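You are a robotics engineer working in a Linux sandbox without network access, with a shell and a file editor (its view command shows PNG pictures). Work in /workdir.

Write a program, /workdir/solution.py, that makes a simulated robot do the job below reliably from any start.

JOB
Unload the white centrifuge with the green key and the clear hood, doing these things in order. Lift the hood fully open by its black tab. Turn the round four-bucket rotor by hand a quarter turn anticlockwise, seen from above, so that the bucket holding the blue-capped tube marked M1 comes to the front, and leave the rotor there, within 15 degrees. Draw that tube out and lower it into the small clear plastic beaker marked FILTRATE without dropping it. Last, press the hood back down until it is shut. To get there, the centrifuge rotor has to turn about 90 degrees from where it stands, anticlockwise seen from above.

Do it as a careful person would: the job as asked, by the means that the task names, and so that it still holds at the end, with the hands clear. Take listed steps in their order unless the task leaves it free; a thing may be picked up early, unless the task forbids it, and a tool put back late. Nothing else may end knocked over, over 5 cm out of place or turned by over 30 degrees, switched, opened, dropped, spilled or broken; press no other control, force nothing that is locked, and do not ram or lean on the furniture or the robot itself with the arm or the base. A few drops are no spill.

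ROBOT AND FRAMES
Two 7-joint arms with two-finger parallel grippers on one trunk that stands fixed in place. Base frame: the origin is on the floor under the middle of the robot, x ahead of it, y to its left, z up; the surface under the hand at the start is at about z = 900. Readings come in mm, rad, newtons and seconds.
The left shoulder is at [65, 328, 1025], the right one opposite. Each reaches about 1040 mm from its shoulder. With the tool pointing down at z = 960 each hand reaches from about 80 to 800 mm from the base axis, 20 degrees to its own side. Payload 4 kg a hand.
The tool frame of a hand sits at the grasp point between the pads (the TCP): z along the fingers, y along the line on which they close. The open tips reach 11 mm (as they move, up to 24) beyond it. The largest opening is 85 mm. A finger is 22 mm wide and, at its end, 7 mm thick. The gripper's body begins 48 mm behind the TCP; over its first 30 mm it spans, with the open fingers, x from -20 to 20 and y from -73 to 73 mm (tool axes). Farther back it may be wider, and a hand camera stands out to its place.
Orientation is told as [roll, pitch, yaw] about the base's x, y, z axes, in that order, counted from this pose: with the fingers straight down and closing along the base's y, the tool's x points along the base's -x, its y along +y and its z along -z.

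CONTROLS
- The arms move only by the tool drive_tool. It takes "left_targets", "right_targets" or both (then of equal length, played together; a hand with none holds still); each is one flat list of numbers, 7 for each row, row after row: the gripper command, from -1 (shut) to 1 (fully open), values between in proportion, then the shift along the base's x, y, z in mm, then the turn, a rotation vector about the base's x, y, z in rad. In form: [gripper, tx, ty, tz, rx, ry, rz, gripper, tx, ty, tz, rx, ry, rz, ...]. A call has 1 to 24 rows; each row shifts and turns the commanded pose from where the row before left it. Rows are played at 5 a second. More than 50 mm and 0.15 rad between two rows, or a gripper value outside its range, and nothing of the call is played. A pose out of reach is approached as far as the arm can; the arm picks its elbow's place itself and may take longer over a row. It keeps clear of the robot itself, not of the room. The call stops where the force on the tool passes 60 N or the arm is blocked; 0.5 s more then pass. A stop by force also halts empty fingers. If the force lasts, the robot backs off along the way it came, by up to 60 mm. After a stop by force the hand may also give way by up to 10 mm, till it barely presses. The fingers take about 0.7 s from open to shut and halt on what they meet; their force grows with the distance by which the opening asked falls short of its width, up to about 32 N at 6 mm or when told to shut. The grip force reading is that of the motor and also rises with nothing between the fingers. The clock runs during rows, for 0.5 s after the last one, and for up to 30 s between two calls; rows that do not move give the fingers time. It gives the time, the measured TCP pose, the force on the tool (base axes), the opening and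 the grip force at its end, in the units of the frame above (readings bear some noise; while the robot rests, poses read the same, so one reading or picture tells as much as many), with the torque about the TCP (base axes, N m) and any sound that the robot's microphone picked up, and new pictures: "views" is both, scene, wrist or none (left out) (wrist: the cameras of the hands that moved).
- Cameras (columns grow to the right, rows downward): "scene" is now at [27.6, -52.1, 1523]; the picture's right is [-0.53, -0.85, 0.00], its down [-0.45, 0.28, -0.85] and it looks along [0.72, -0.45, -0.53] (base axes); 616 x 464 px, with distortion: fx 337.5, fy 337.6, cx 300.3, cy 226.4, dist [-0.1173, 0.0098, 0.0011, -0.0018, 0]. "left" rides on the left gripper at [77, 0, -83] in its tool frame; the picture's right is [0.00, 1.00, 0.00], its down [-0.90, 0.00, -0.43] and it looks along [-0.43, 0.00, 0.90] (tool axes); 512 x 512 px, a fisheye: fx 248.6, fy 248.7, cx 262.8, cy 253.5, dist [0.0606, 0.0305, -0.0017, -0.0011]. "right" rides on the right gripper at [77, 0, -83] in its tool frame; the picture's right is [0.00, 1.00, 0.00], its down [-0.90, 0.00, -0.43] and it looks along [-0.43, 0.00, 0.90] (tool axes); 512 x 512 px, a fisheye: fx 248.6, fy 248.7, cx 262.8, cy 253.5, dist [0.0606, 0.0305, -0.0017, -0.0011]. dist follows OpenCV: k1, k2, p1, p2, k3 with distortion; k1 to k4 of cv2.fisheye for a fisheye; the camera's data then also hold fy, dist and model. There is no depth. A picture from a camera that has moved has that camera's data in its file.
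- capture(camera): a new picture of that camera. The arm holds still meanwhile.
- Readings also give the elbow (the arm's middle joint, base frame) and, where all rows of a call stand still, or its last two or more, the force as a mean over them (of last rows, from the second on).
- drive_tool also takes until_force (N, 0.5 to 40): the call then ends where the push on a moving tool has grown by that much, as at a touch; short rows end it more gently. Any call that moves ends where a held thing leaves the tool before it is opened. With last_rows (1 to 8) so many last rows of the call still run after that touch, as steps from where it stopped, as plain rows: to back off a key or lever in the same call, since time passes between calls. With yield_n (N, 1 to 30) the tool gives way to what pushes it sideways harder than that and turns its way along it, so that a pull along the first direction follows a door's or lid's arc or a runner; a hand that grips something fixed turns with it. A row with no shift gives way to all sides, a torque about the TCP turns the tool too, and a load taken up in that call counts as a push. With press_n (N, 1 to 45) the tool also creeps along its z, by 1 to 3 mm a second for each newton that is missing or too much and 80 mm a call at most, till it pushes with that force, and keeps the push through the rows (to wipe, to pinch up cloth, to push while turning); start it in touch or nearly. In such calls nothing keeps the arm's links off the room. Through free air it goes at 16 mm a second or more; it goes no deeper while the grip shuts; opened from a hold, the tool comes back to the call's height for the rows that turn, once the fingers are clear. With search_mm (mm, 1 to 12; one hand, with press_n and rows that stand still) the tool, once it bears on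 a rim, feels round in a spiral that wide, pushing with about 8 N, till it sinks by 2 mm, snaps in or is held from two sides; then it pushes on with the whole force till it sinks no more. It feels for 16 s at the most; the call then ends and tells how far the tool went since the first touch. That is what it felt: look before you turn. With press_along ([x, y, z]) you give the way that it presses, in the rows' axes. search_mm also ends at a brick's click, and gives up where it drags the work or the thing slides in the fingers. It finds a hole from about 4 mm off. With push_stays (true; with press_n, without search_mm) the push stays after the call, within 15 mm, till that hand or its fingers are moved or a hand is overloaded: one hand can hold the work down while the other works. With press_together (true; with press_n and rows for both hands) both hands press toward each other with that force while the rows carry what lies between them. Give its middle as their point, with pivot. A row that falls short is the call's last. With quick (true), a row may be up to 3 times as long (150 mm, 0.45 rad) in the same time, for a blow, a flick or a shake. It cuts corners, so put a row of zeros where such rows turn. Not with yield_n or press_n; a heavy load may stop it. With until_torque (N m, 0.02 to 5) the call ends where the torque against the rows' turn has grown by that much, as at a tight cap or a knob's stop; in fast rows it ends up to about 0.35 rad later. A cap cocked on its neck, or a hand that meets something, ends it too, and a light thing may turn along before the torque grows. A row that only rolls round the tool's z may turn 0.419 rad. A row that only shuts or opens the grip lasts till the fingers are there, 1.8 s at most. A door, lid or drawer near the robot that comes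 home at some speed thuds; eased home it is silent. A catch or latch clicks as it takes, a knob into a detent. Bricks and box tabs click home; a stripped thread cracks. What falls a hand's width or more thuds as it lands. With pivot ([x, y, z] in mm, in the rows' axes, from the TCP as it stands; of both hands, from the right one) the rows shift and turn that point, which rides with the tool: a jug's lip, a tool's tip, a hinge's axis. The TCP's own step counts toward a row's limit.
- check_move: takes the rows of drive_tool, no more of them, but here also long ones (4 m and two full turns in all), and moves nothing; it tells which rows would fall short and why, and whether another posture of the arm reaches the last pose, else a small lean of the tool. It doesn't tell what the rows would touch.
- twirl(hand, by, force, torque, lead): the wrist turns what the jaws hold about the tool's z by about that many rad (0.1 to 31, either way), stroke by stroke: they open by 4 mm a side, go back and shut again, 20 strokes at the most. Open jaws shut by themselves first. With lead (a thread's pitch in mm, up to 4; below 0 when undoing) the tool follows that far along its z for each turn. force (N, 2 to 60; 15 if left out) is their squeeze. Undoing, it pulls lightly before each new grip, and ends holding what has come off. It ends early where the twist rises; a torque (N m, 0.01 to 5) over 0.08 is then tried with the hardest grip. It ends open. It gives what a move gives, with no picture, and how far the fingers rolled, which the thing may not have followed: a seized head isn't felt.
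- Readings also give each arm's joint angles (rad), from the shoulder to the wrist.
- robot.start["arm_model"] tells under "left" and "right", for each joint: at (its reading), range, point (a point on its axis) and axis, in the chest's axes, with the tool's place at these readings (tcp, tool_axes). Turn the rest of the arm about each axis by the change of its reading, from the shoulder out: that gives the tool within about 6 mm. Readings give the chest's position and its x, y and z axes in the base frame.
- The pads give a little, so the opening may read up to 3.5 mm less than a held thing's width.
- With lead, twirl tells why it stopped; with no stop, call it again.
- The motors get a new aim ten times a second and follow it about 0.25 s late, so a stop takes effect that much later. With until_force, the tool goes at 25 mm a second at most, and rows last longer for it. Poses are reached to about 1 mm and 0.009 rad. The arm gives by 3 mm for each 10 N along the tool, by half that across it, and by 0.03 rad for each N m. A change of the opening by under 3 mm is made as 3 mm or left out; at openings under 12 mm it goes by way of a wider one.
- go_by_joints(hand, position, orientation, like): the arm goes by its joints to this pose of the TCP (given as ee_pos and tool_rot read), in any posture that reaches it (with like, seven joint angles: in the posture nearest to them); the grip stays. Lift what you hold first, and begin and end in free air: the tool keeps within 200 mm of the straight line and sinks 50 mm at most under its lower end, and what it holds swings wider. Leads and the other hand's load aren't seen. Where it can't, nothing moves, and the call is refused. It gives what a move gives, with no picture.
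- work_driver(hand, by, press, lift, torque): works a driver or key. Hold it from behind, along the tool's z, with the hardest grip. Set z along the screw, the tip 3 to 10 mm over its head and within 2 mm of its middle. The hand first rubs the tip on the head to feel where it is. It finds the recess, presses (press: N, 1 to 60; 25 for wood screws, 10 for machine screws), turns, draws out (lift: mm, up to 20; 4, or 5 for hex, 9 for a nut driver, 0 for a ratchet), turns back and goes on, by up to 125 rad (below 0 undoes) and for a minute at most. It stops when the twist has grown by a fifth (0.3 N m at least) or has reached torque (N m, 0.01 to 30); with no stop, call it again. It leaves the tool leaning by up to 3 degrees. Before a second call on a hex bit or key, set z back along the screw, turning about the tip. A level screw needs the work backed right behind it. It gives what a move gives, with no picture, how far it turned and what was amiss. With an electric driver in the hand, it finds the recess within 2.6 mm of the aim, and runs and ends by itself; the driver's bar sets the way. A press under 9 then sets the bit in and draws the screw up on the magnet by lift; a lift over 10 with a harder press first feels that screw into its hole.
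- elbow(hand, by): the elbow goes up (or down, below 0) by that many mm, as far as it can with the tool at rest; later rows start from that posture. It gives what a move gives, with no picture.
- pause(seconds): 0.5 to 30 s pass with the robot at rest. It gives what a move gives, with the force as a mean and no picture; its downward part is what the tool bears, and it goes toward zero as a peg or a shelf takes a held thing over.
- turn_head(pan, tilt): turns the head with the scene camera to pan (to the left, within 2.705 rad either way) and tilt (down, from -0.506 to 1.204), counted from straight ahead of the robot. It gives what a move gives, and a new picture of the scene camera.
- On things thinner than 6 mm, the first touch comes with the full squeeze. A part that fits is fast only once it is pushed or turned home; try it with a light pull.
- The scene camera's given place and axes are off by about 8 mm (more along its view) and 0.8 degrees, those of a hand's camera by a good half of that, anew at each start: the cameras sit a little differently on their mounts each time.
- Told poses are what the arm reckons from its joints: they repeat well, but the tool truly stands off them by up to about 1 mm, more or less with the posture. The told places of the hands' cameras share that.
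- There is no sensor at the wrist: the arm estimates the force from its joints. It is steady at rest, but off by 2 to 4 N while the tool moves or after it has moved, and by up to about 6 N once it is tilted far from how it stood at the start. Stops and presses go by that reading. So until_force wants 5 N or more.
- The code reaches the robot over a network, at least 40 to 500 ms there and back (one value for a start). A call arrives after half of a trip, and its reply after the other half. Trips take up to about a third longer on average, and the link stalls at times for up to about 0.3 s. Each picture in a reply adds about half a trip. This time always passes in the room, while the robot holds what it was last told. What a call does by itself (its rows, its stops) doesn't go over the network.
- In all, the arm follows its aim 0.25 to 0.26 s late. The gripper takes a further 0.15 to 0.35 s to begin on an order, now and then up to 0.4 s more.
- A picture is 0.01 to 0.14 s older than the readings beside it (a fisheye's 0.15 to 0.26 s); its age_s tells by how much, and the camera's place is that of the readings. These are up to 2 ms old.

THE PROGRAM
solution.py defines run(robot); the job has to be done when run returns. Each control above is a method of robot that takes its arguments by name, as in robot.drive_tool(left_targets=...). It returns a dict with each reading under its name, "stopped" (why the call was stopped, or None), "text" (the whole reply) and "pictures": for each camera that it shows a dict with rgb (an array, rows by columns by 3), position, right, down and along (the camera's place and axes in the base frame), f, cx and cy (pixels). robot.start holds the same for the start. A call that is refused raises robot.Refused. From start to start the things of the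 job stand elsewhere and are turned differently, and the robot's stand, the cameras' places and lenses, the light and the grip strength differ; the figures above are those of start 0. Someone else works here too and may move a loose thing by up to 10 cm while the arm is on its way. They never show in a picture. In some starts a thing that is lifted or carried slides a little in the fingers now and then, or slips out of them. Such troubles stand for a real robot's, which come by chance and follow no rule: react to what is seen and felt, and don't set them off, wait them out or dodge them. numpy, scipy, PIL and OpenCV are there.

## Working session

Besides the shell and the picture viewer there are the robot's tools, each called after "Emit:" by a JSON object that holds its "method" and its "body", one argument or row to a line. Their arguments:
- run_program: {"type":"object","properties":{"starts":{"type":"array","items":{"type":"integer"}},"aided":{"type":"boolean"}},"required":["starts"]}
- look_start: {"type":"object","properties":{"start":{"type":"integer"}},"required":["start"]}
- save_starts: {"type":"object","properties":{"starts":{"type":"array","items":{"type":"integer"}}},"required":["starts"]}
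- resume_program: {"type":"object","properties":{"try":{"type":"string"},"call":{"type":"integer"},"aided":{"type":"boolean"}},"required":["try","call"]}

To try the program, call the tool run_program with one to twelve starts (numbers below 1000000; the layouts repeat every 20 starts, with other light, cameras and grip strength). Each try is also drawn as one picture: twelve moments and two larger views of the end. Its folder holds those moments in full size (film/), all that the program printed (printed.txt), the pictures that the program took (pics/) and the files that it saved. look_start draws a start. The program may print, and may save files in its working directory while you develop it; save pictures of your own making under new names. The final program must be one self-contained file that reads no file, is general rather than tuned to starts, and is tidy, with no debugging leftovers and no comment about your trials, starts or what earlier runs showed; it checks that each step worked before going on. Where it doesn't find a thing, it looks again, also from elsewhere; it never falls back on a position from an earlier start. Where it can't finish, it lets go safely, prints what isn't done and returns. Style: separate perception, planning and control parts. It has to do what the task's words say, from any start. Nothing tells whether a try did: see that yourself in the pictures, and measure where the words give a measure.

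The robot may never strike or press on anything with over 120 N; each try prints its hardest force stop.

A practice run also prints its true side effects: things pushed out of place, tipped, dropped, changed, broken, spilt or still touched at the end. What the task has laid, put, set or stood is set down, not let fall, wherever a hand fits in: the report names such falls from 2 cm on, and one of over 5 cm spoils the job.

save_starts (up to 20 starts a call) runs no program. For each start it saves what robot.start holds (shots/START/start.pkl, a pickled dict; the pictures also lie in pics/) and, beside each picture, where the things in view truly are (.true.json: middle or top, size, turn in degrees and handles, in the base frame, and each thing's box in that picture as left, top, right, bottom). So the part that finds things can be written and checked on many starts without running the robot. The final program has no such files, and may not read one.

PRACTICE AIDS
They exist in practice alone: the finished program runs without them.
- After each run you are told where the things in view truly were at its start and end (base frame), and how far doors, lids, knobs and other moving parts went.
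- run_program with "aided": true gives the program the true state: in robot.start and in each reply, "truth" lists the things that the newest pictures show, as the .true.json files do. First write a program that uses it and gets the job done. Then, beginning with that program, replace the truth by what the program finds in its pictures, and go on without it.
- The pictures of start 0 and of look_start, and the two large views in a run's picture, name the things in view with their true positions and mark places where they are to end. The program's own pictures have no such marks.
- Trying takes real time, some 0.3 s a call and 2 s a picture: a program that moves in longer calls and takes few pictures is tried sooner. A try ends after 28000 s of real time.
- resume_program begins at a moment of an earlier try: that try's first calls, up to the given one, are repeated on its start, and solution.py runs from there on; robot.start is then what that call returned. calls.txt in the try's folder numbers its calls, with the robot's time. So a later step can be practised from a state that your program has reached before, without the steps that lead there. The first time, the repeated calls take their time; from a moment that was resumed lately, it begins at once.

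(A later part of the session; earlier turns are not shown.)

Emit:
{"method": "run_program", "body": {
  "starts": [151,143,152,154,159,147,141,146,150,148]
}}

```text
start 151: the program ran to its end; ended at 254 s after 133 calls; force stops 0; side effects: none; picture: runs/031_start151/film.png
truly, at the start (base frame, mm): centrifuge lid middle [744.0, -490.0, 1047.0], turned to -0.0 degrees (shut 0.0, open 88.0); centrifuge rotor middle [746.0, -491.0, 996.0], turned to -0.0 degrees (shut 0.0, open 360.0); centrifuge tube middle [780.0, -457.0, 1031.0], turned 45.0 degrees; plastic beaker middle [554.0, -269.0, 935.0], turned -84.0 degrees; centrifuge start key middle [602.0, -432.0, 963.0], slid to -0.0 (shut 0.0, open 3.0); centrifuge tube middle [637.0, -197.0, 941.0], turned -141.0 degrees; mud bench third unit top drawer middle [433.0, -433.0, 768.0], slid to 0.0 (shut 0.0, open 400.0); centrifuge tube middle [670.0, -165.0, 941.0], turned -131.0 degrees; tube rack middle [686.0, -148.0, 915.0], turned -135.0 degrees; centrifuge middle [721.0, -467.0, 968.0], turned -135.0 degrees; centrifuge tube middle [702.0, -132.0, 941.0], turned -133.0 degrees
truly, at the end (base frame, mm): centrifuge lid middle [744.0, -490.0, 1047.0], turned to -0.0 degrees (shut 0.0, open 88.0); centrifuge rotor middle [746.0, -491.0, 996.0], turned to 86.8 degrees (shut 0.0, open 360.0); centrifuge tube middle [555.0, -267.0, 941.0], turned 127.0 degrees; plastic beaker middle [555.0, -269.0, 935.0], turned -84.0 degrees; centrifuge start key middle [602.0, -432.0, 963.0], slid to -0.0 (shut 0.0, open 3.0); centrifuge tube middle [637.0, -197.0, 941.0], turned -141.0 degrees; centrifuge tube middle [670.0, -165.0, 941.0], turned -131.0 degrees; centrifuge middle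 [721.0, -467.0, 968.0], turned -135.0 degrees; centrifuge tube middle [702.0, -132.0, 941.0], turned -133.0 degrees; tube rack middle [686.0, -148.0, 915.0], turned -135.0 degrees; water bath start key middle [871.0, -136.0, 959.0], slid to -0.0 (shut 0.0, open 3.0); mud bench third unit top drawer middle [433.0, -433.0, 768.0], slid to 0.0 (shut 0.0, open 400.0)
truly, parts that move: centrifuge lid turns from 0 (shut) to 88 (open) degrees: -0 at the start, -0 to 86.5 on the way, -0 at the end; centrifuge rotor turns from 0 (shut) to 360 (open) degrees: -0 at the start, -0.6 to 86.8 on the way, 86.8 at the end; centrifuge start key slides from 0 (shut) to 3 (open) mm: -0 at the start, -0 to -0 on the way, -0 at the end; mud bench third unit top drawer slides from 0 (shut) to 400 (open) mm: 0 at the start, 0 to 0 on the way, 0 at the end; water bath start key slides from 0 (shut) to 3 (open) mm: -0 at the start, -0 to -0 on the way, -0 at the end; filter vent valve turns from 0 (shut) to 90 (open) degrees: 90 at the start, 90 to 90 on the way, 90 at the end; water bath temp dial turns from 0 (shut) to 180 (open) degrees: 0 at the start, 0 to 0 on the way, 0 at the end; water bath hood turns from 0 (shut) to 88 (open) degrees: -0 at the start, -0 to -0 on the way, -0 at the end
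Done.

start 143: the program ran to its end; ended at 308 s after 136 calls; force stops 0; side effects: none; picture: runs/031_start143/film.png
truly, at the start (base frame, mm): centrifuge lid middle [525.0, 709.0, 1047.0], turned to -0.0 degrees (shut 0.0, open 88.0); centrifuge rotor middle [527.0, 711.0, 996.0], turned to -0.0 degrees (shut 0.0, open 360.0); centrifuge tube middle [493.0, 745.0, 1031.0], turned 135.0 degrees; plastic beaker middle [577.0, 255.0, 935.0], turned -144.0 degrees; centrifuge tube middle [168.0, 667.0, 941.0], turned -43.0 degrees; centrifuge tube middle [200.0, 634.0, 941.0], turned -41.0 degrees; centrifuge tube middle [233.0, 602.0, 941.0], turned -51.0 degrees; tube rack middle [184.0, 651.0, 915.0], turned -45.0 degrees; water bath start key middle [171.0, 836.0, 959.0], slid to -0.0 (shut 0.0, open 3.0); water bath temp dial middle [115.0, 878.0, 961.0], turned to 0.0 degrees (shut 0.0, open 180.0); water bath hood middle [199.0, 1005.0, 1061.0], turned to -0.0 degrees (shut 0.0, open 88.0); centrifuge start key middle [468.0, 567.0, 963.0], slid to -0.0 (shut 0.0, open 3.0); microfibre cloth middle [-68.0, 850.0, 901.0], its own corners [[-288.0, 870.0, 866.0], [-59.0, 642.0, 862.0], [155.0, 844.0, 903.0], [-67.0, 1071.0, 905.0]], 96% lying open; water bath middle [184.0, 990.0, 981.0], turned -45.0 degrees; centrifuge middle [502.0, 686.0, 968.0], turned -45.0 degrees
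truly, at the end (base frame, mm): centrifuge lid middle [525.0, 709.0, 1047.0], turned to -0.0 degrees (shut 0.0, open 88.0); centrifuge rotor middle [527.0, 711.0, 996.0], turned to 88.1 degrees (shut 0.0, open 360.0); centrifuge tube middle [574.0, 254.0, 941.0], turned -136.0 degrees; plastic beaker middle [575.0, 255.0, 935.0], turned -143.0 degrees; centrifuge start key middle [468.0, 567.0, 963.0], slid to -0.0 (shut 0.0, open 3.0); centrifuge tube middle [233.0, 602.0, 941.0], turned -51.0 degrees; centrifuge tube middle [200.0, 634.0, 941.0], turned -41.0 degrees; centrifuge tube middle [168.0, 667.0, 941.0], turned -43.0 degrees; centrifuge middle [502.0, 686.0, 968.0], turned -45.0 degrees; tube rack middle [184.0, 651.0, 915.0], turned -45.0 degrees; water bath start key middle [171.0, 836.0, 959.0], slid to -0.0 (shut 0.0, open 3.0); mud bench third unit top drawer middle [468.0, 398.0, 768.0], slid to 0.0 (shut 0.0, open 400.0)
truly, parts that move: centrifuge lid turns from 0 (shut) to 88 (open) degrees: -0 at the start, -0 to 86.5 on the way, -0 at the end; centrifuge rotor turns from 0 (shut) to 360 (open) degrees: -0 at the start, -0 to 88.4 on the way, 88.1 at the end; water bath start key slides from 0 (shut) to 3 (open) mm: -0 at the start, -0 to -0 on the way, -0 at the end; water bath temp dial turns from 0 (shut) to 180 (open) degrees: 0 at the start, 0 to 0 on the way, 0 at the end; water bath hood turns from 0 (shut) to 88 (open) degrees: -0 at the start, -0 to -0 on the way, -0 at the end; centrifuge start key slides from 0 (shut) to 3 (open) mm: -0 at the start, -0 to -0 on the way, -0 at the end; mud bench third unit top drawer slides from 0 (shut) to 400 (open) mm: 0 at the start, 0 to 0 on the way, 0 at the end; filter vent valve turns from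 0 (shut) to 90 (open) degrees: 90 at the start, 90 to 90 on the way, 90 at the end
Done.

start 152: the program ran to its end; ended at 300 s after 133 calls; force stops 0; side effects: none; picture: runs/031_start152/film.png
truly, at the start (base frame, mm): centrifuge lid middle [873.0, 130.0, 1047.0], turned to -0.0 degrees (shut 0.0, open 88.0); centrifuge rotor middle [875.0, 130.0, 996.0], turned to -0.0 degrees (shut 0.0, open 360.0); centrifuge tube middle [875.0, 178.0, 1031.0], turned 90.0 degrees; plastic beaker middle [486.0, -170.0, 935.0], turned -85.0 degrees; centrifuge tube middle [590.0, 353.0, 941.0], turned -88.0 degrees; centrifuge tube middle [590.0, 307.0, 941.0], turned -86.0 degrees; centrifuge tube middle [590.0, 261.0, 941.0], turned -96.0 degrees; tube rack middle [590.0, 330.0, 915.0], turned -90.0 degrees; water bath start key middle [712.0, 470.0, 959.0], slid to -0.0 (shut 0.0, open 3.0); filter pump switch middle [761.0, -370.0, 965.0], turned to 0.0 degrees (shut 0.0, open 90.0); microfibre cloth middle [552.0, 649.0, 901.0], its own corners [[411.0, 819.0, 866.0], [412.0, 496.0, 862.0], [706.0, 487.0, 903.0], [710.0, 805.0, 905.0]], 96% lying open
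truly, at the end (base frame, mm): centrifuge lid middle [872.0, 130.0, 1047.0], turned to -0.0 degrees (shut 0.0, open 88.0); centrifuge rotor middle [875.0, 129.0, 996.0], turned to 90.5 degrees (shut 0.0, open 360.0); centrifuge tube middle [488.0, -168.0, 941.0], turned 110.0 degrees; plastic beaker middle [487.0, -169.0, 935.0], turned -85.0 degrees; centrifuge start key middle [731.0, 70.0, 963.0], slid to -0.0 (shut 0.0, open 3.0); centrifuge tube middle [590.0, 261.0, 941.0], turned -96.0 degrees; centrifuge tube middle [590.0, 307.0, 941.0], turned -86.0 degrees; centrifuge middle [840.0, 130.0, 968.0], turned -90.0 degrees; centrifuge tube middle [590.0, 353.0, 941.0], turned -88.0 degrees; tube rack middle [590.0, 330.0, 915.0], turned -90.0 degrees; water bath start key middle [712.0, 470.0, 959.0], slid to -0.0 (shut 0.0, open 3.0); mud bench third unit top drawer middle [612.0, -50.0, 768.0], slid to 0.0 (shut 0.0, open 400.0)
truly, parts that move: centrifuge lid turns from 0 (shut) to 88 (open) degrees: -0 at the start, -0 to 86.8 on the way, -0 at the end; centrifuge rotor turns from 0 (shut) to 360 (open) degrees: -0 at the start, -0.3 to 90.5 on the way, 90.5 at the end; water bath start key slides from 0 (shut) to 3 (open) mm: -0 at the start, -0 to -0 on the way, -0 at the end; filter pump switch turns from 0 (shut) to 90 (open) degrees: 0 at the start, 0 to 0 on the way, 0 at the end; centrifuge start key slides from 0 (shut) to 3 (open) mm: -0 at the start, -0 to -0 on the way, -0 at the end; mud bench third unit top drawer slides from 0 (shut) to 400 (open) mm: 0 at the start, 0 to 0 on the way, 0 at the end; water bath temp dial turns from 0 (shut) to 180 (open) degrees: 0 at the start, 0 to 0 on the way, 0 at the end; water bath hood turns from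 0 (shut) to 88 (open) degrees: -0 at the start, -0 to -0 on the way, -0 at the end
Done.

start 154: the program ran to its end; ended at 328 s after 160 calls; force stops 0; side effects: none; picture: runs/031_start154/film.png
truly, at the start (base frame, mm): centrifuge lid middle [923.0, 130.0, 1047.0], turned to -0.0 degrees (shut 0.0, open 88.0); centrifuge rotor middle [925.0, 130.0, 996.0], turned to -0.0 degrees (shut 0.0, open 360.0); centrifuge tube middle [925.0, 178.0, 1031.0], turned 90.0 degrees; plastic beaker middle [522.0, -47.0, 935.0], turned 37.0 degrees; centrifuge tube middle [640.0, 353.0, 941.0], turned -88.0 degrees; centrifuge tube middle [640.0, 307.0, 941.0], turned -86.0 degrees; centrifuge tube middle [640.0, 261.0, 941.0], turned -96.0 degrees; tube rack middle [640.0, 330.0, 915.0], turned -90.0 degrees; water bath start key middle [762.0, 470.0, 959.0], slid to -0.0 (shut 0.0, open 3.0)
truly, at the end (base frame, mm): centrifuge lid middle [923.0, 130.0, 1047.0], turned to -0.0 degrees (shut 0.0, open 88.0); centrifuge rotor middle [925.0, 130.0, 996.0], turned to 88.4 degrees (shut 0.0, open 360.0); centrifuge tube middle [522.0, -46.0, 941.0], turned 94.0 degrees; plastic beaker middle [521.0, -46.0, 935.0], turned 37.0 degrees; centrifuge start key middle [781.0, 70.0, 963.0], slid to -0.0 (shut 0.0, open 3.0); centrifuge tube middle [640.0, 261.0, 941.0], turned -96.0 degrees; centrifuge tube middle [640.0, 307.0, 941.0], turned -86.0 degrees; centrifuge middle [890.0, 130.0, 968.0], turned -90.0 degrees; centrifuge tube middle [640.0, 353.0, 941.0], turned -88.0 degrees; tube rack middle [640.0, 330.0, 915.0], turned -90.0 degrees; water bath start key middle [762.0, 470.0, 959.0], slid to -0.0 (shut 0.0, open 3.0); mud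 bench third unit top drawer middle [662.0, -50.0, 768.0], slid to 0.0 (shut 0.0, open 400.0)
truly, parts that move: centrifuge lid turns from 0 (shut) to 88 (open) degrees: -0 at the start, -0 to 86.2 on the way, -0 at the end; centrifuge rotor turns from 0 (shut) to 360 (open) degrees: -0 at the start, -3.6 to 89.6 on the way, 88.4 at the end; water bath start key slides from 0 (shut) to 3 (open) mm: -0 at the start, -0 to -0 on the way, -0 at the end; centrifuge start key slides from 0 (shut) to 3 (open) mm: -0 at the start, -0 to -0 on the way, -0 at the end; mud bench third unit top drawer slides from 0 (shut) to 400 (open) mm: 0 at the start, 0 to 0 on the way, 0 at the end; water bath temp dial turns from 0 (shut) to 180 (open) degrees: 0 at the start, 0 to 0 on the way, 0 at the end; water bath hood turns from 0 (shut) to 88 (open) degrees: -0 at the start, -0 to -0 on the way, -0 at the end; mud bench third unit second drawer slides from 0 (shut) to 400 (open) mm: 0 at the start, 0 to 0 on the way, 0 at the end
Done.

start 159: the program ran to its end; ended at 312 s after 159 calls; force stops 0; side effects: none; picture: runs/031_start159/film.png
truly, at the start (base frame, mm): centrifuge lid middle [923.0, 80.0, 1047.0], turned to -0.0 degrees (shut 0.0, open 88.0); centrifuge rotor middle [925.0, 80.0, 996.0], turned to -0.0 degrees (shut 0.0, open 360.0); centrifuge tube middle [925.0, 128.0, 1031.0], turned 90.0 degrees; plastic beaker middle [671.0, 90.0, 935.0], turned 162.0 degrees; centrifuge tube middle [640.0, 303.0, 941.0], turned -88.0 degrees; centrifuge tube middle [640.0, 257.0, 941.0], turned -86.0 degrees; centrifuge tube middle [640.0, 211.0, 941.0], turned -96.0 degrees; tube rack middle [640.0, 280.0, 915.0], turned -90.0 degrees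; microfibre cloth middle [602.0, 599.0, 901.0], its own corners [[461.0, 769.0, 866.0], [462.0, 446.0, 862.0], [756.0, 437.0, 903.0], [760.0, 755.0, 905.0]], 96% lying open; water bath start key middle [762.0, 420.0, 959.0], slid to -0.0 (shut 0.0, open 3.0); water bath temp dial middle [752.0, 490.0, 961.0], turned to 0.0 degrees (shut 0.0, open 180.0)
truly, at the end (base frame, mm): centrifuge lid middle [923.0, 80.0, 1047.0], turned to -0.0 degrees (shut 0.0, open 88.0); centrifuge rotor middle [925.0, 80.0, 996.0], turned to 87.6 degrees (shut 0.0, open 360.0); centrifuge tube middle [668.0, 91.0, 941.0], turned -159.0 degrees; plastic beaker middle [668.0, 90.0, 935.0], turned 164.0 degrees; centrifuge start key middle [781.0, 20.0, 963.0], slid to -0.0 (shut 0.0, open 3.0); centrifuge tube middle [640.0, 211.0, 941.0], turned -96.0 degrees; centrifuge tube middle [640.0, 257.0, 941.0], turned -86.0 degrees; centrifuge middle [890.0, 80.0, 968.0], turned -90.0 degrees; centrifuge tube middle [640.0, 303.0, 941.0], turned -88.0 degrees; tube rack middle [640.0, 280.0, 915.0], turned -90.0 degrees; water bath start key middle [762.0, 420.0, 959.0], slid to -0.0 (shut 0.0, open 3.0); mud bench third unit top drawer middle [662.0, -100.0, 768.0], slid to 0.0 (shut 0.0, open 400.0)
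truly, parts that move: centrifuge lid turns from 0 (shut) to 88 (open) degrees: -0 at the start, -0 to 85.7 on the way, -0 at the end; centrifuge rotor turns from 0 (shut) to 360 (open) degrees: -0 at the start, -1.4 to 88 on the way, 87.6 at the end; water bath start key slides from 0 (shut) to 3 (open) mm: -0 at the start, -0 to -0 on the way, -0 at the end; water bath temp dial turns from 0 (shut) to 180 (open) degrees: 0 at the start, 0 to 0 on the way, 0 at the end; centrifuge start key slides from 0 (shut) to 3 (open) mm: -0 at the start, -0 to -0 on the way, -0 at the end; mud bench third unit top drawer slides from 0 (shut) to 400 (open) mm: 0 at the start, 0 to 0 on the way, 0 at the end; water bath hood turns from 0 (shut) to 88 (open) degrees: -0 at the start, -0 to -0 on the way, -0 at the end; mud bench third unit second drawer slides from 0 (shut) to 400 (open) mm: 0 at the start, 0 to 0 on the way, 0 at the end
Done.

start 147: the program ran to its end; ended at 280 s after 134 calls; force stops 0; side effects: none; picture: runs/031_start147/film.png
truly, at the start (base frame, mm): centrifuge lid middle [873.0, 230.0, 1047.0], turned to -0.0 degrees (shut 0.0, open 88.0); centrifuge rotor middle [875.0, 230.0, 996.0], turned to -0.0 degrees (shut 0.0, open 360.0); centrifuge tube middle [875.0, 278.0, 1031.0], turned 90.0 degrees; plastic beaker middle [583.0, -145.0, 935.0], turned -158.0 degrees; centrifuge tube middle [590.0, 361.0, 941.0], turned -96.0 degrees; centrifuge tube middle [590.0, 407.0, 941.0], turned -86.0 degrees; centrifuge tube middle [590.0, 453.0, 941.0], turned -88.0 degrees; tube rack middle [590.0, 430.0, 915.0], turned -90.0 degrees; filter pump switch middle [761.0, -270.0, 965.0], turned to 0.0 degrees (shut 0.0, open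 90.0); centrifuge start key middle [732.0, 170.0, 963.0], slid to -0.0 (shut 0.0, open 3.0); water bath start key middle [712.0, 570.0, 959.0], slid to -0.0 (shut 0.0, open 3.0)
truly, at the end (base frame, mm): centrifuge lid middle [873.0, 230.0, 1047.0], turned to -0.0 degrees (shut 0.0, open 88.0); centrifuge rotor middle [875.0, 230.0, 996.0], turned to 91.6 degrees (shut 0.0, open 360.0); centrifuge tube middle [582.0, -147.0, 941.0], turned 176.0 degrees; plastic beaker middle [582.0, -146.0, 935.0], turned -157.0 degrees; centrifuge start key middle [731.0, 170.0, 963.0], slid to -0.0 (shut 0.0, open 3.0); centrifuge tube middle [590.0, 361.0, 941.0], turned -96.0 degrees; centrifuge tube middle [590.0, 407.0, 941.0], turned -86.0 degrees; centrifuge middle [840.0, 230.0, 968.0], turned -90.0 degrees; centrifuge tube middle [590.0, 453.0, 941.0], turned -88.0 degrees; tube rack middle [590.0, 430.0, 915.0], turned -90.0 degrees; water bath start key middle [712.0, 570.0, 959.0], slid to -0.0 (shut 0.0, open 3.0); mud bench third unit top drawer middle [612.0, 50.0, 768.0], slid to 0.0 (shut 0.0, open 400.0)
truly, parts that move: centrifuge lid turns from 0 (shut) to 88 (open) degrees: -0 at the start, -0 to 86.6 on the way, -0 at the end; centrifuge rotor turns from 0 (shut) to 360 (open) degrees: -0 at the start, -0 to 91.7 on the way, 91.6 at the end; filter pump switch turns from 0 (shut) to 90 (open) degrees: 0 at the start, 0 to 0 on the way, 0 at the end; centrifuge start key slides from 0 (shut) to 3 (open) mm: -0 at the start, -0 to -0 on the way, -0 at the end; water bath start key slides from 0 (shut) to 3 (open) mm: -0 at the start, -0 to -0 on the way, -0 at the end; mud bench third unit top drawer slides from 0 (shut) to 400 (open) mm: 0 at the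 start, 0 to 0 on the way, 0 at the end; water bath temp dial turns from 0 (shut) to 180 (open) degrees: 0 at the start, 0 to 0 on the way, 0 at the end; water bath hood turns from 0 (shut) to 88 (open) degrees: -0 at the start, -0 to -0 on the way, -0 at the end
Done.

start 141: the program ran to its end; ended at 323 s after 140 calls; force stops 0; side effects: none; picture: runs/031_start141/film.png
truly, at the start (base frame, mm): centrifuge lid middle [737.0, 568.0, 1047.0], turned to -0.0 degrees (shut 0.0, open 88.0); centrifuge rotor middle [739.0, 569.0, 996.0], turned to -0.0 degrees (shut 0.0, open 360.0); centrifuge tube middle [705.0, 603.0, 1031.0], turned 135.0 degrees; plastic beaker middle [711.0, 89.0, 935.0], turned -133.0 degrees; centrifuge tube middle [445.0, 460.0, 941.0], turned -51.0 degrees; centrifuge tube middle [412.0, 493.0, 941.0], turned -41.0 degrees; centrifuge tube middle [380.0, 525.0, 941.0], turned -43.0 degrees; tube rack middle [396.0, 509.0, 915.0], turned -45.0 degrees; centrifuge start key middle [680.0, 425.0, 963.0], slid to -0.0 (shut 0.0, open 3.0); water bath start key middle [384.0, 695.0, 959.0], slid to -0.0 (shut 0.0, open 3.0); water bath temp dial middle [327.0, 737.0, 961.0], turned to 0.0 degrees (shut 0.0, open 180.0)
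truly, at the end (base frame, mm): centrifuge lid middle [737.0, 567.0, 1047.0], turned to -0.0 degrees (shut 0.0, open 88.0); centrifuge rotor middle [739.0, 569.0, 996.0], turned to 89.9 degrees (shut 0.0, open 360.0); centrifuge tube middle [712.0, 88.0, 941.0], turned 170.0 degrees; plastic beaker middle [711.0, 89.0, 935.0], turned -133.0 degrees; centrifuge start key middle [680.0, 425.0, 963.0], slid to -0.0 (shut 0.0, open 3.0); centrifuge tube middle [445.0, 460.0, 941.0], turned -51.0 degrees; centrifuge tube middle [412.0, 493.0, 941.0], turned -41.0 degrees; centrifuge middle [714.0, 544.0, 968.0], turned -45.0 degrees; centrifuge tube middle [380.0, 525.0, 941.0], turned -43.0 degrees; tube rack middle [396.0, 509.0, 915.0], turned -45.0 degrees; water bath start key middle [384.0, 695.0, 959.0], slid to -0.0 (shut 0.0, open 3.0); mud bench third unit top drawer middle [680.0, 256.0, 768.0], slid to 0.0 (shut 0.0, open 400.0)
truly, parts that move: centrifuge lid turns from 0 (shut) to 88 (open) degrees: -0 at the start, -0 to 86.7 on the way, -0 at the end; centrifuge rotor turns from 0 (shut) to 360 (open) degrees: -0 at the start, -0.2 to 90.1 on the way, 89.9 at the end; centrifuge start key slides from 0 (shut) to 3 (open) mm: -0 at the start, -0 to -0 on the way, -0 at the end; water bath start key slides from 0 (shut) to 3 (open) mm: -0 at the start, -0 to -0 on the way, -0 at the end; water bath temp dial turns from 0 (shut) to 180 (open) degrees: 0 at the start, 0 to 0 on the way, 0 at the end; mud bench third unit top drawer slides from 0 (shut) to 400 (open) mm: 0 at the start, 0 to 0 on the way, 0 at the end; filter vent valve turns from 0 (shut) to 90 (open) degrees: 90 at the start, 90 to 90 on the way, 90 at the end; water bath hood turns from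 0 (shut) to 88 (open) degrees: -0 at the start, -0 to -0 on the way, -0 at the end
Done.

start 146: the program ran to its end; ended at 270 s after 138 calls; force stops 0; side effects: none; picture: runs/031_start146/film.png
truly, at the start (base frame, mm): centrifuge lid middle [709.0, -525.0, 1047.0], turned to -0.0 degrees (shut 0.0, open 88.0); centrifuge rotor middle [711.0, -527.0, 996.0], turned to -0.0 degrees (shut 0.0, open 360.0); centrifuge tube middle [745.0, -493.0, 1031.0], turned 45.0 degrees; plastic beaker middle [288.0, -477.0, 935.0], turned -103.0 degrees; centrifuge start key middle [567.0, -468.0, 963.0], slid to -0.0 (shut 0.0, open 3.0); centrifuge tube middle [602.0, -233.0, 941.0], turned -141.0 degrees; centrifuge tube middle [634.0, -200.0, 941.0], turned -131.0 degrees; tube rack middle [651.0, -184.0, 915.0], turned -135.0 degrees; mud bench third unit top drawer middle [398.0, -468.0, 768.0], slid to 0.0 (shut 0.0, open 400.0); centrifuge tube middle [667.0, -168.0, 941.0], turned -133.0 degrees; centrifuge middle [686.0, -502.0, 968.0], turned -135.0 degrees
truly, at the end (base frame, mm): centrifuge lid middle [709.0, -525.0, 1047.0], turned to -0.0 degrees (shut 0.0, open 88.0); centrifuge rotor middle [711.0, -527.0, 996.0], turned to 89.5 degrees (shut 0.0, open 360.0); centrifuge tube middle [289.0, -477.0, 941.0], turned 90.0 degrees; plastic beaker middle [289.0, -477.0, 935.0], turned -103.0 degrees; centrifuge start key middle [567.0, -468.0, 963.0], slid to -0.0 (shut 0.0, open 3.0); centrifuge tube middle [602.0, -233.0, 941.0], turned -141.0 degrees; centrifuge tube middle [634.0, -200.0, 941.0], turned -131.0 degrees; centrifuge middle [686.0, -502.0, 968.0], turned -135.0 degrees; centrifuge tube middle [667.0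, -168.0, 941.0], turned -133.0 degrees; tube rack middle [651.0, -184.0, 915.0], turned -135.0 degrees; water bath start key middle [836.0, -171.0, 959.0], slid to -0.0 (shut 0.0, open 3.0); mud bench third unit top drawer middle [398.0, -468.0, 768.0], slid to 0.0 (shut 0.0, open 400.0)
truly, parts that move: centrifuge lid turns from 0 (shut) to 88 (open) degrees: -0 at the start, -0 to 86.6 on the way, -0 at the end; centrifuge rotor turns from 0 (shut) to 360 (open) degrees: -0 at the start, -0.4 to 89.5 on the way, 89.5 at the end; centrifuge start key slides from 0 (shut) to 3 (open) mm: -0 at the start, -0 to -0 on the way, -0 at the end; mud bench third unit top drawer slides from 0 (shut) to 400 (open) mm: 0 at the start, 0 to 0 on the way, 0 at the end; water bath start key slides from 0 (shut) to 3 (open) mm: -0 at the start, -0 to -0 on the way, -0 at the end; filter vent valve turns from 0 (shut) to 90 (open) degrees: 90 at the start, 90 to 90 on the way, 90 at the end; water bath temp dial turns from 0 (shut) to 180 (open) degrees: 0 at the start, 0 to 0 on the way, 0 at the end; water bath hood turns from 0 (shut) to 88 (open) degrees: -0 at the start, -0 to -0 on the way, -0 at the end
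Done.

start 150: the program ran to its end; ended at 278 s after 136 calls; force stops 0; side effects: none; picture: runs/031_start150/film.png
truly, at the start (base frame, mm): centrifuge lid middle [709.0, -525.0, 1047.0], turned to -0.0 degrees (shut 0.0, open 88.0); centrifuge rotor middle [711.0, -527.0, 996.0], turned to -0.0 degrees (shut 0.0, open 360.0); centrifuge tube middle [745.0, -493.0, 1031.0], turned 45.0 degrees; plastic beaker middle [228.0, -474.0, 935.0], turned -12.0 degrees; centrifuge start key middle [567.0, -468.0, 963.0], slid to -0.0 (shut 0.0, open 3.0); centrifuge tube middle [602.0, -233.0, 941.0], turned -141.0 degrees; centrifuge tube middle [634.0, -200.0, 941.0], turned -131.0 degrees; tube rack middle [651.0, -184.0, 915.0], turned -135.0 degrees; mud bench third unit top drawer middle [398.0, -468.0, 768.0], slid to 0.0 (shut 0.0, open 400.0); centrifuge tube middle [667.0, -168.0, 941.0], turned -133.0 degrees; centrifuge middle [686.0, -502.0, 968.0], turned -135.0 degrees
truly, at the end (base frame, mm): centrifuge lid middle [709.0, -525.0, 1047.0], turned to -0.0 degrees (shut 0.0, open 88.0); centrifuge rotor middle [711.0, -527.0, 996.0], turned to 89.5 degrees (shut 0.0, open 360.0); centrifuge tube middle [227.0, -473.0, 941.0], turned -166.0 degrees; plastic beaker middle [227.0, -473.0, 935.0], turned -14.0 degrees; centrifuge start key middle [567.0, -468.0, 963.0], slid to -0.0 (shut 0.0, open 3.0); centrifuge tube middle [602.0, -233.0, 941.0], turned -141.0 degrees; centrifuge tube middle [634.0, -200.0, 941.0], turned -131.0 degrees; centrifuge middle [686.0, -502.0, 968.0], turned -135.0 degrees; centrifuge tube middle [667.0, -168.0, 941.0], turned -133.0 degrees; tube rack middle [651.0, -184.0, 915.0],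 turned -135.0 degrees; water bath start key middle [836.0, -171.0, 959.0], slid to -0.0 (shut 0.0, open 3.0); mud bench third unit top drawer middle [398.0, -468.0, 768.0], slid to 0.0 (shut 0.0, open 400.0)
truly, parts that move: centrifuge lid turns from 0 (shut) to 88 (open) degrees: -0 at the start, -0 to 86.3 on the way, -0 at the end; centrifuge rotor turns from 0 (shut) to 360 (open) degrees: -0 at the start, -0 to 89.6 on the way, 89.5 at the end; centrifuge start key slides from 0 (shut) to 3 (open) mm: -0 at the start, -0 to -0 on the way, -0 at the end; mud bench third unit top drawer slides from 0 (shut) to 400 (open) mm: 0 at the start, 0 to 0 on the way, 0 at the end; water bath start key slides from 0 (shut) to 3 (open) mm: -0 at the start, -0 to -0 on the way, -0 at the end; filter vent valve turns from 0 (shut) to 90 (open) degrees: 90 at the start, 90 to 90 on the way, 90 at the end; water bath temp dial turns from 0 (shut) to 180 (open) degrees: 0 at the start, 0 to 0 on the way, 0 at the end; water bath hood turns from 0 (shut) to 88 (open) degrees: -0 at the start, -0 to -0 on the way, -0 at the end
Done.

start 148: the program ran to its end; ended at 298 s after 145 calls; force stops 0; side effects: none; picture: runs/031_start148/film.png
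truly, at the start (base frame, mm): centrifuge lid middle [873.0, 230.0, 1047.0], turned to -0.0 degrees (shut 0.0, open 88.0); centrifuge rotor middle [875.0, 230.0, 996.0], turned to -0.0 degrees (shut 0.0, open 360.0); centrifuge tube middle [875.0, 278.0, 1031.0], turned 90.0 degrees; plastic beaker middle [502.0, 242.0, 935.0], turned 162.0 degrees; centrifuge tube middle [590.0, 361.0, 941.0], turned -96.0 degrees; centrifuge tube middle [590.0, 407.0, 941.0], turned -86.0 degrees; centrifuge tube middle [590.0, 453.0, 941.0], turned -88.0 degrees; tube rack middle [590.0, 430.0, 915.0], turned -90.0 degrees; filter pump switch middle [761.0, -270.0, 965.0], turned to 0.0 degrees (shut 0.0, open 90.0); centrifuge start key middle [732.0, 170.0, 963.0], slid to -0.0 (shut 0.0, open 3.0); water bath start key middle [712.0, 570.0, 959.0], slid to -0.0 (shut 0.0, open 3.0)
truly, at the end (base frame, mm): centrifuge lid middle [872.0, 229.0, 1047.0], turned to -0.0 degrees (shut 0.0, open 88.0); centrifuge rotor middle [874.0, 229.0, 996.0], turned to 88.8 degrees (shut 0.0, open 360.0); centrifuge tube middle [503.0, 242.0, 941.0], turned 116.0 degrees; plastic beaker middle [502.0, 242.0, 935.0], turned 162.0 degrees; centrifuge start key middle [730.0, 170.0, 963.0], slid to -0.0 (shut 0.0, open 3.0); centrifuge tube middle [590.0, 361.0, 941.0], turned -96.0 degrees; centrifuge tube middle [590.0, 407.0, 941.0], turned -86.0 degrees; centrifuge middle [839.0, 229.0, 968.0], turned -90.0 degrees; centrifuge tube middle [590.0, 453.0, 941.0], turned -88.0 degrees; tube rack middle [590.0, 430.0, 915.0], turned -90.0 degrees; water bath start key middle [712.0, 570.0, 959.0], slid to -0.0 (shut 0.0, open 3.0); filter pump switch middle [761.0, -270.0, 965.0], turned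 to 0.0 degrees (shut 0.0, open 90.0); mud bench third unit top drawer middle [612.0, 50.0, 768.0], slid to 0.0 (shut 0.0, open 400.0)
truly, parts that move: centrifuge lid turns from 0 (shut) to 88 (open) degrees: -0 at the start, -0 to 87.2 on the way, -0 at the end; centrifuge rotor turns from 0 (shut) to 360 (open) degrees: -0 at the start, -0.2 to 89.3 on the way, 88.8 at the end; filter pump switch turns from 0 (shut) to 90 (open) degrees: 0 at the start, 0 to 0 on the way, 0 at the end; centrifuge start key slides from 0 (shut) to 3 (open) mm: -0 at the start, -0 to -0 on the way, -0 at the end; water bath start key slides from 0 (shut) to 3 (open) mm: -0 at the start, -0 to -0 on the way, -0 at the end; mud bench third unit top drawer slides from 0 (shut) to 400 (open) mm: 0 at the start, 0 to 0 on the way, 0 at the end; filter vent valve turns from 0 (shut) to 90 (open) degrees: 90 at the start, 90 to 90 on the way, 90 at the end; water bath temp dial turns from 0 (shut) to 180 (open) degrees: 0 at the start, 0 to 0 on the way, 0 at the end
Done.
```

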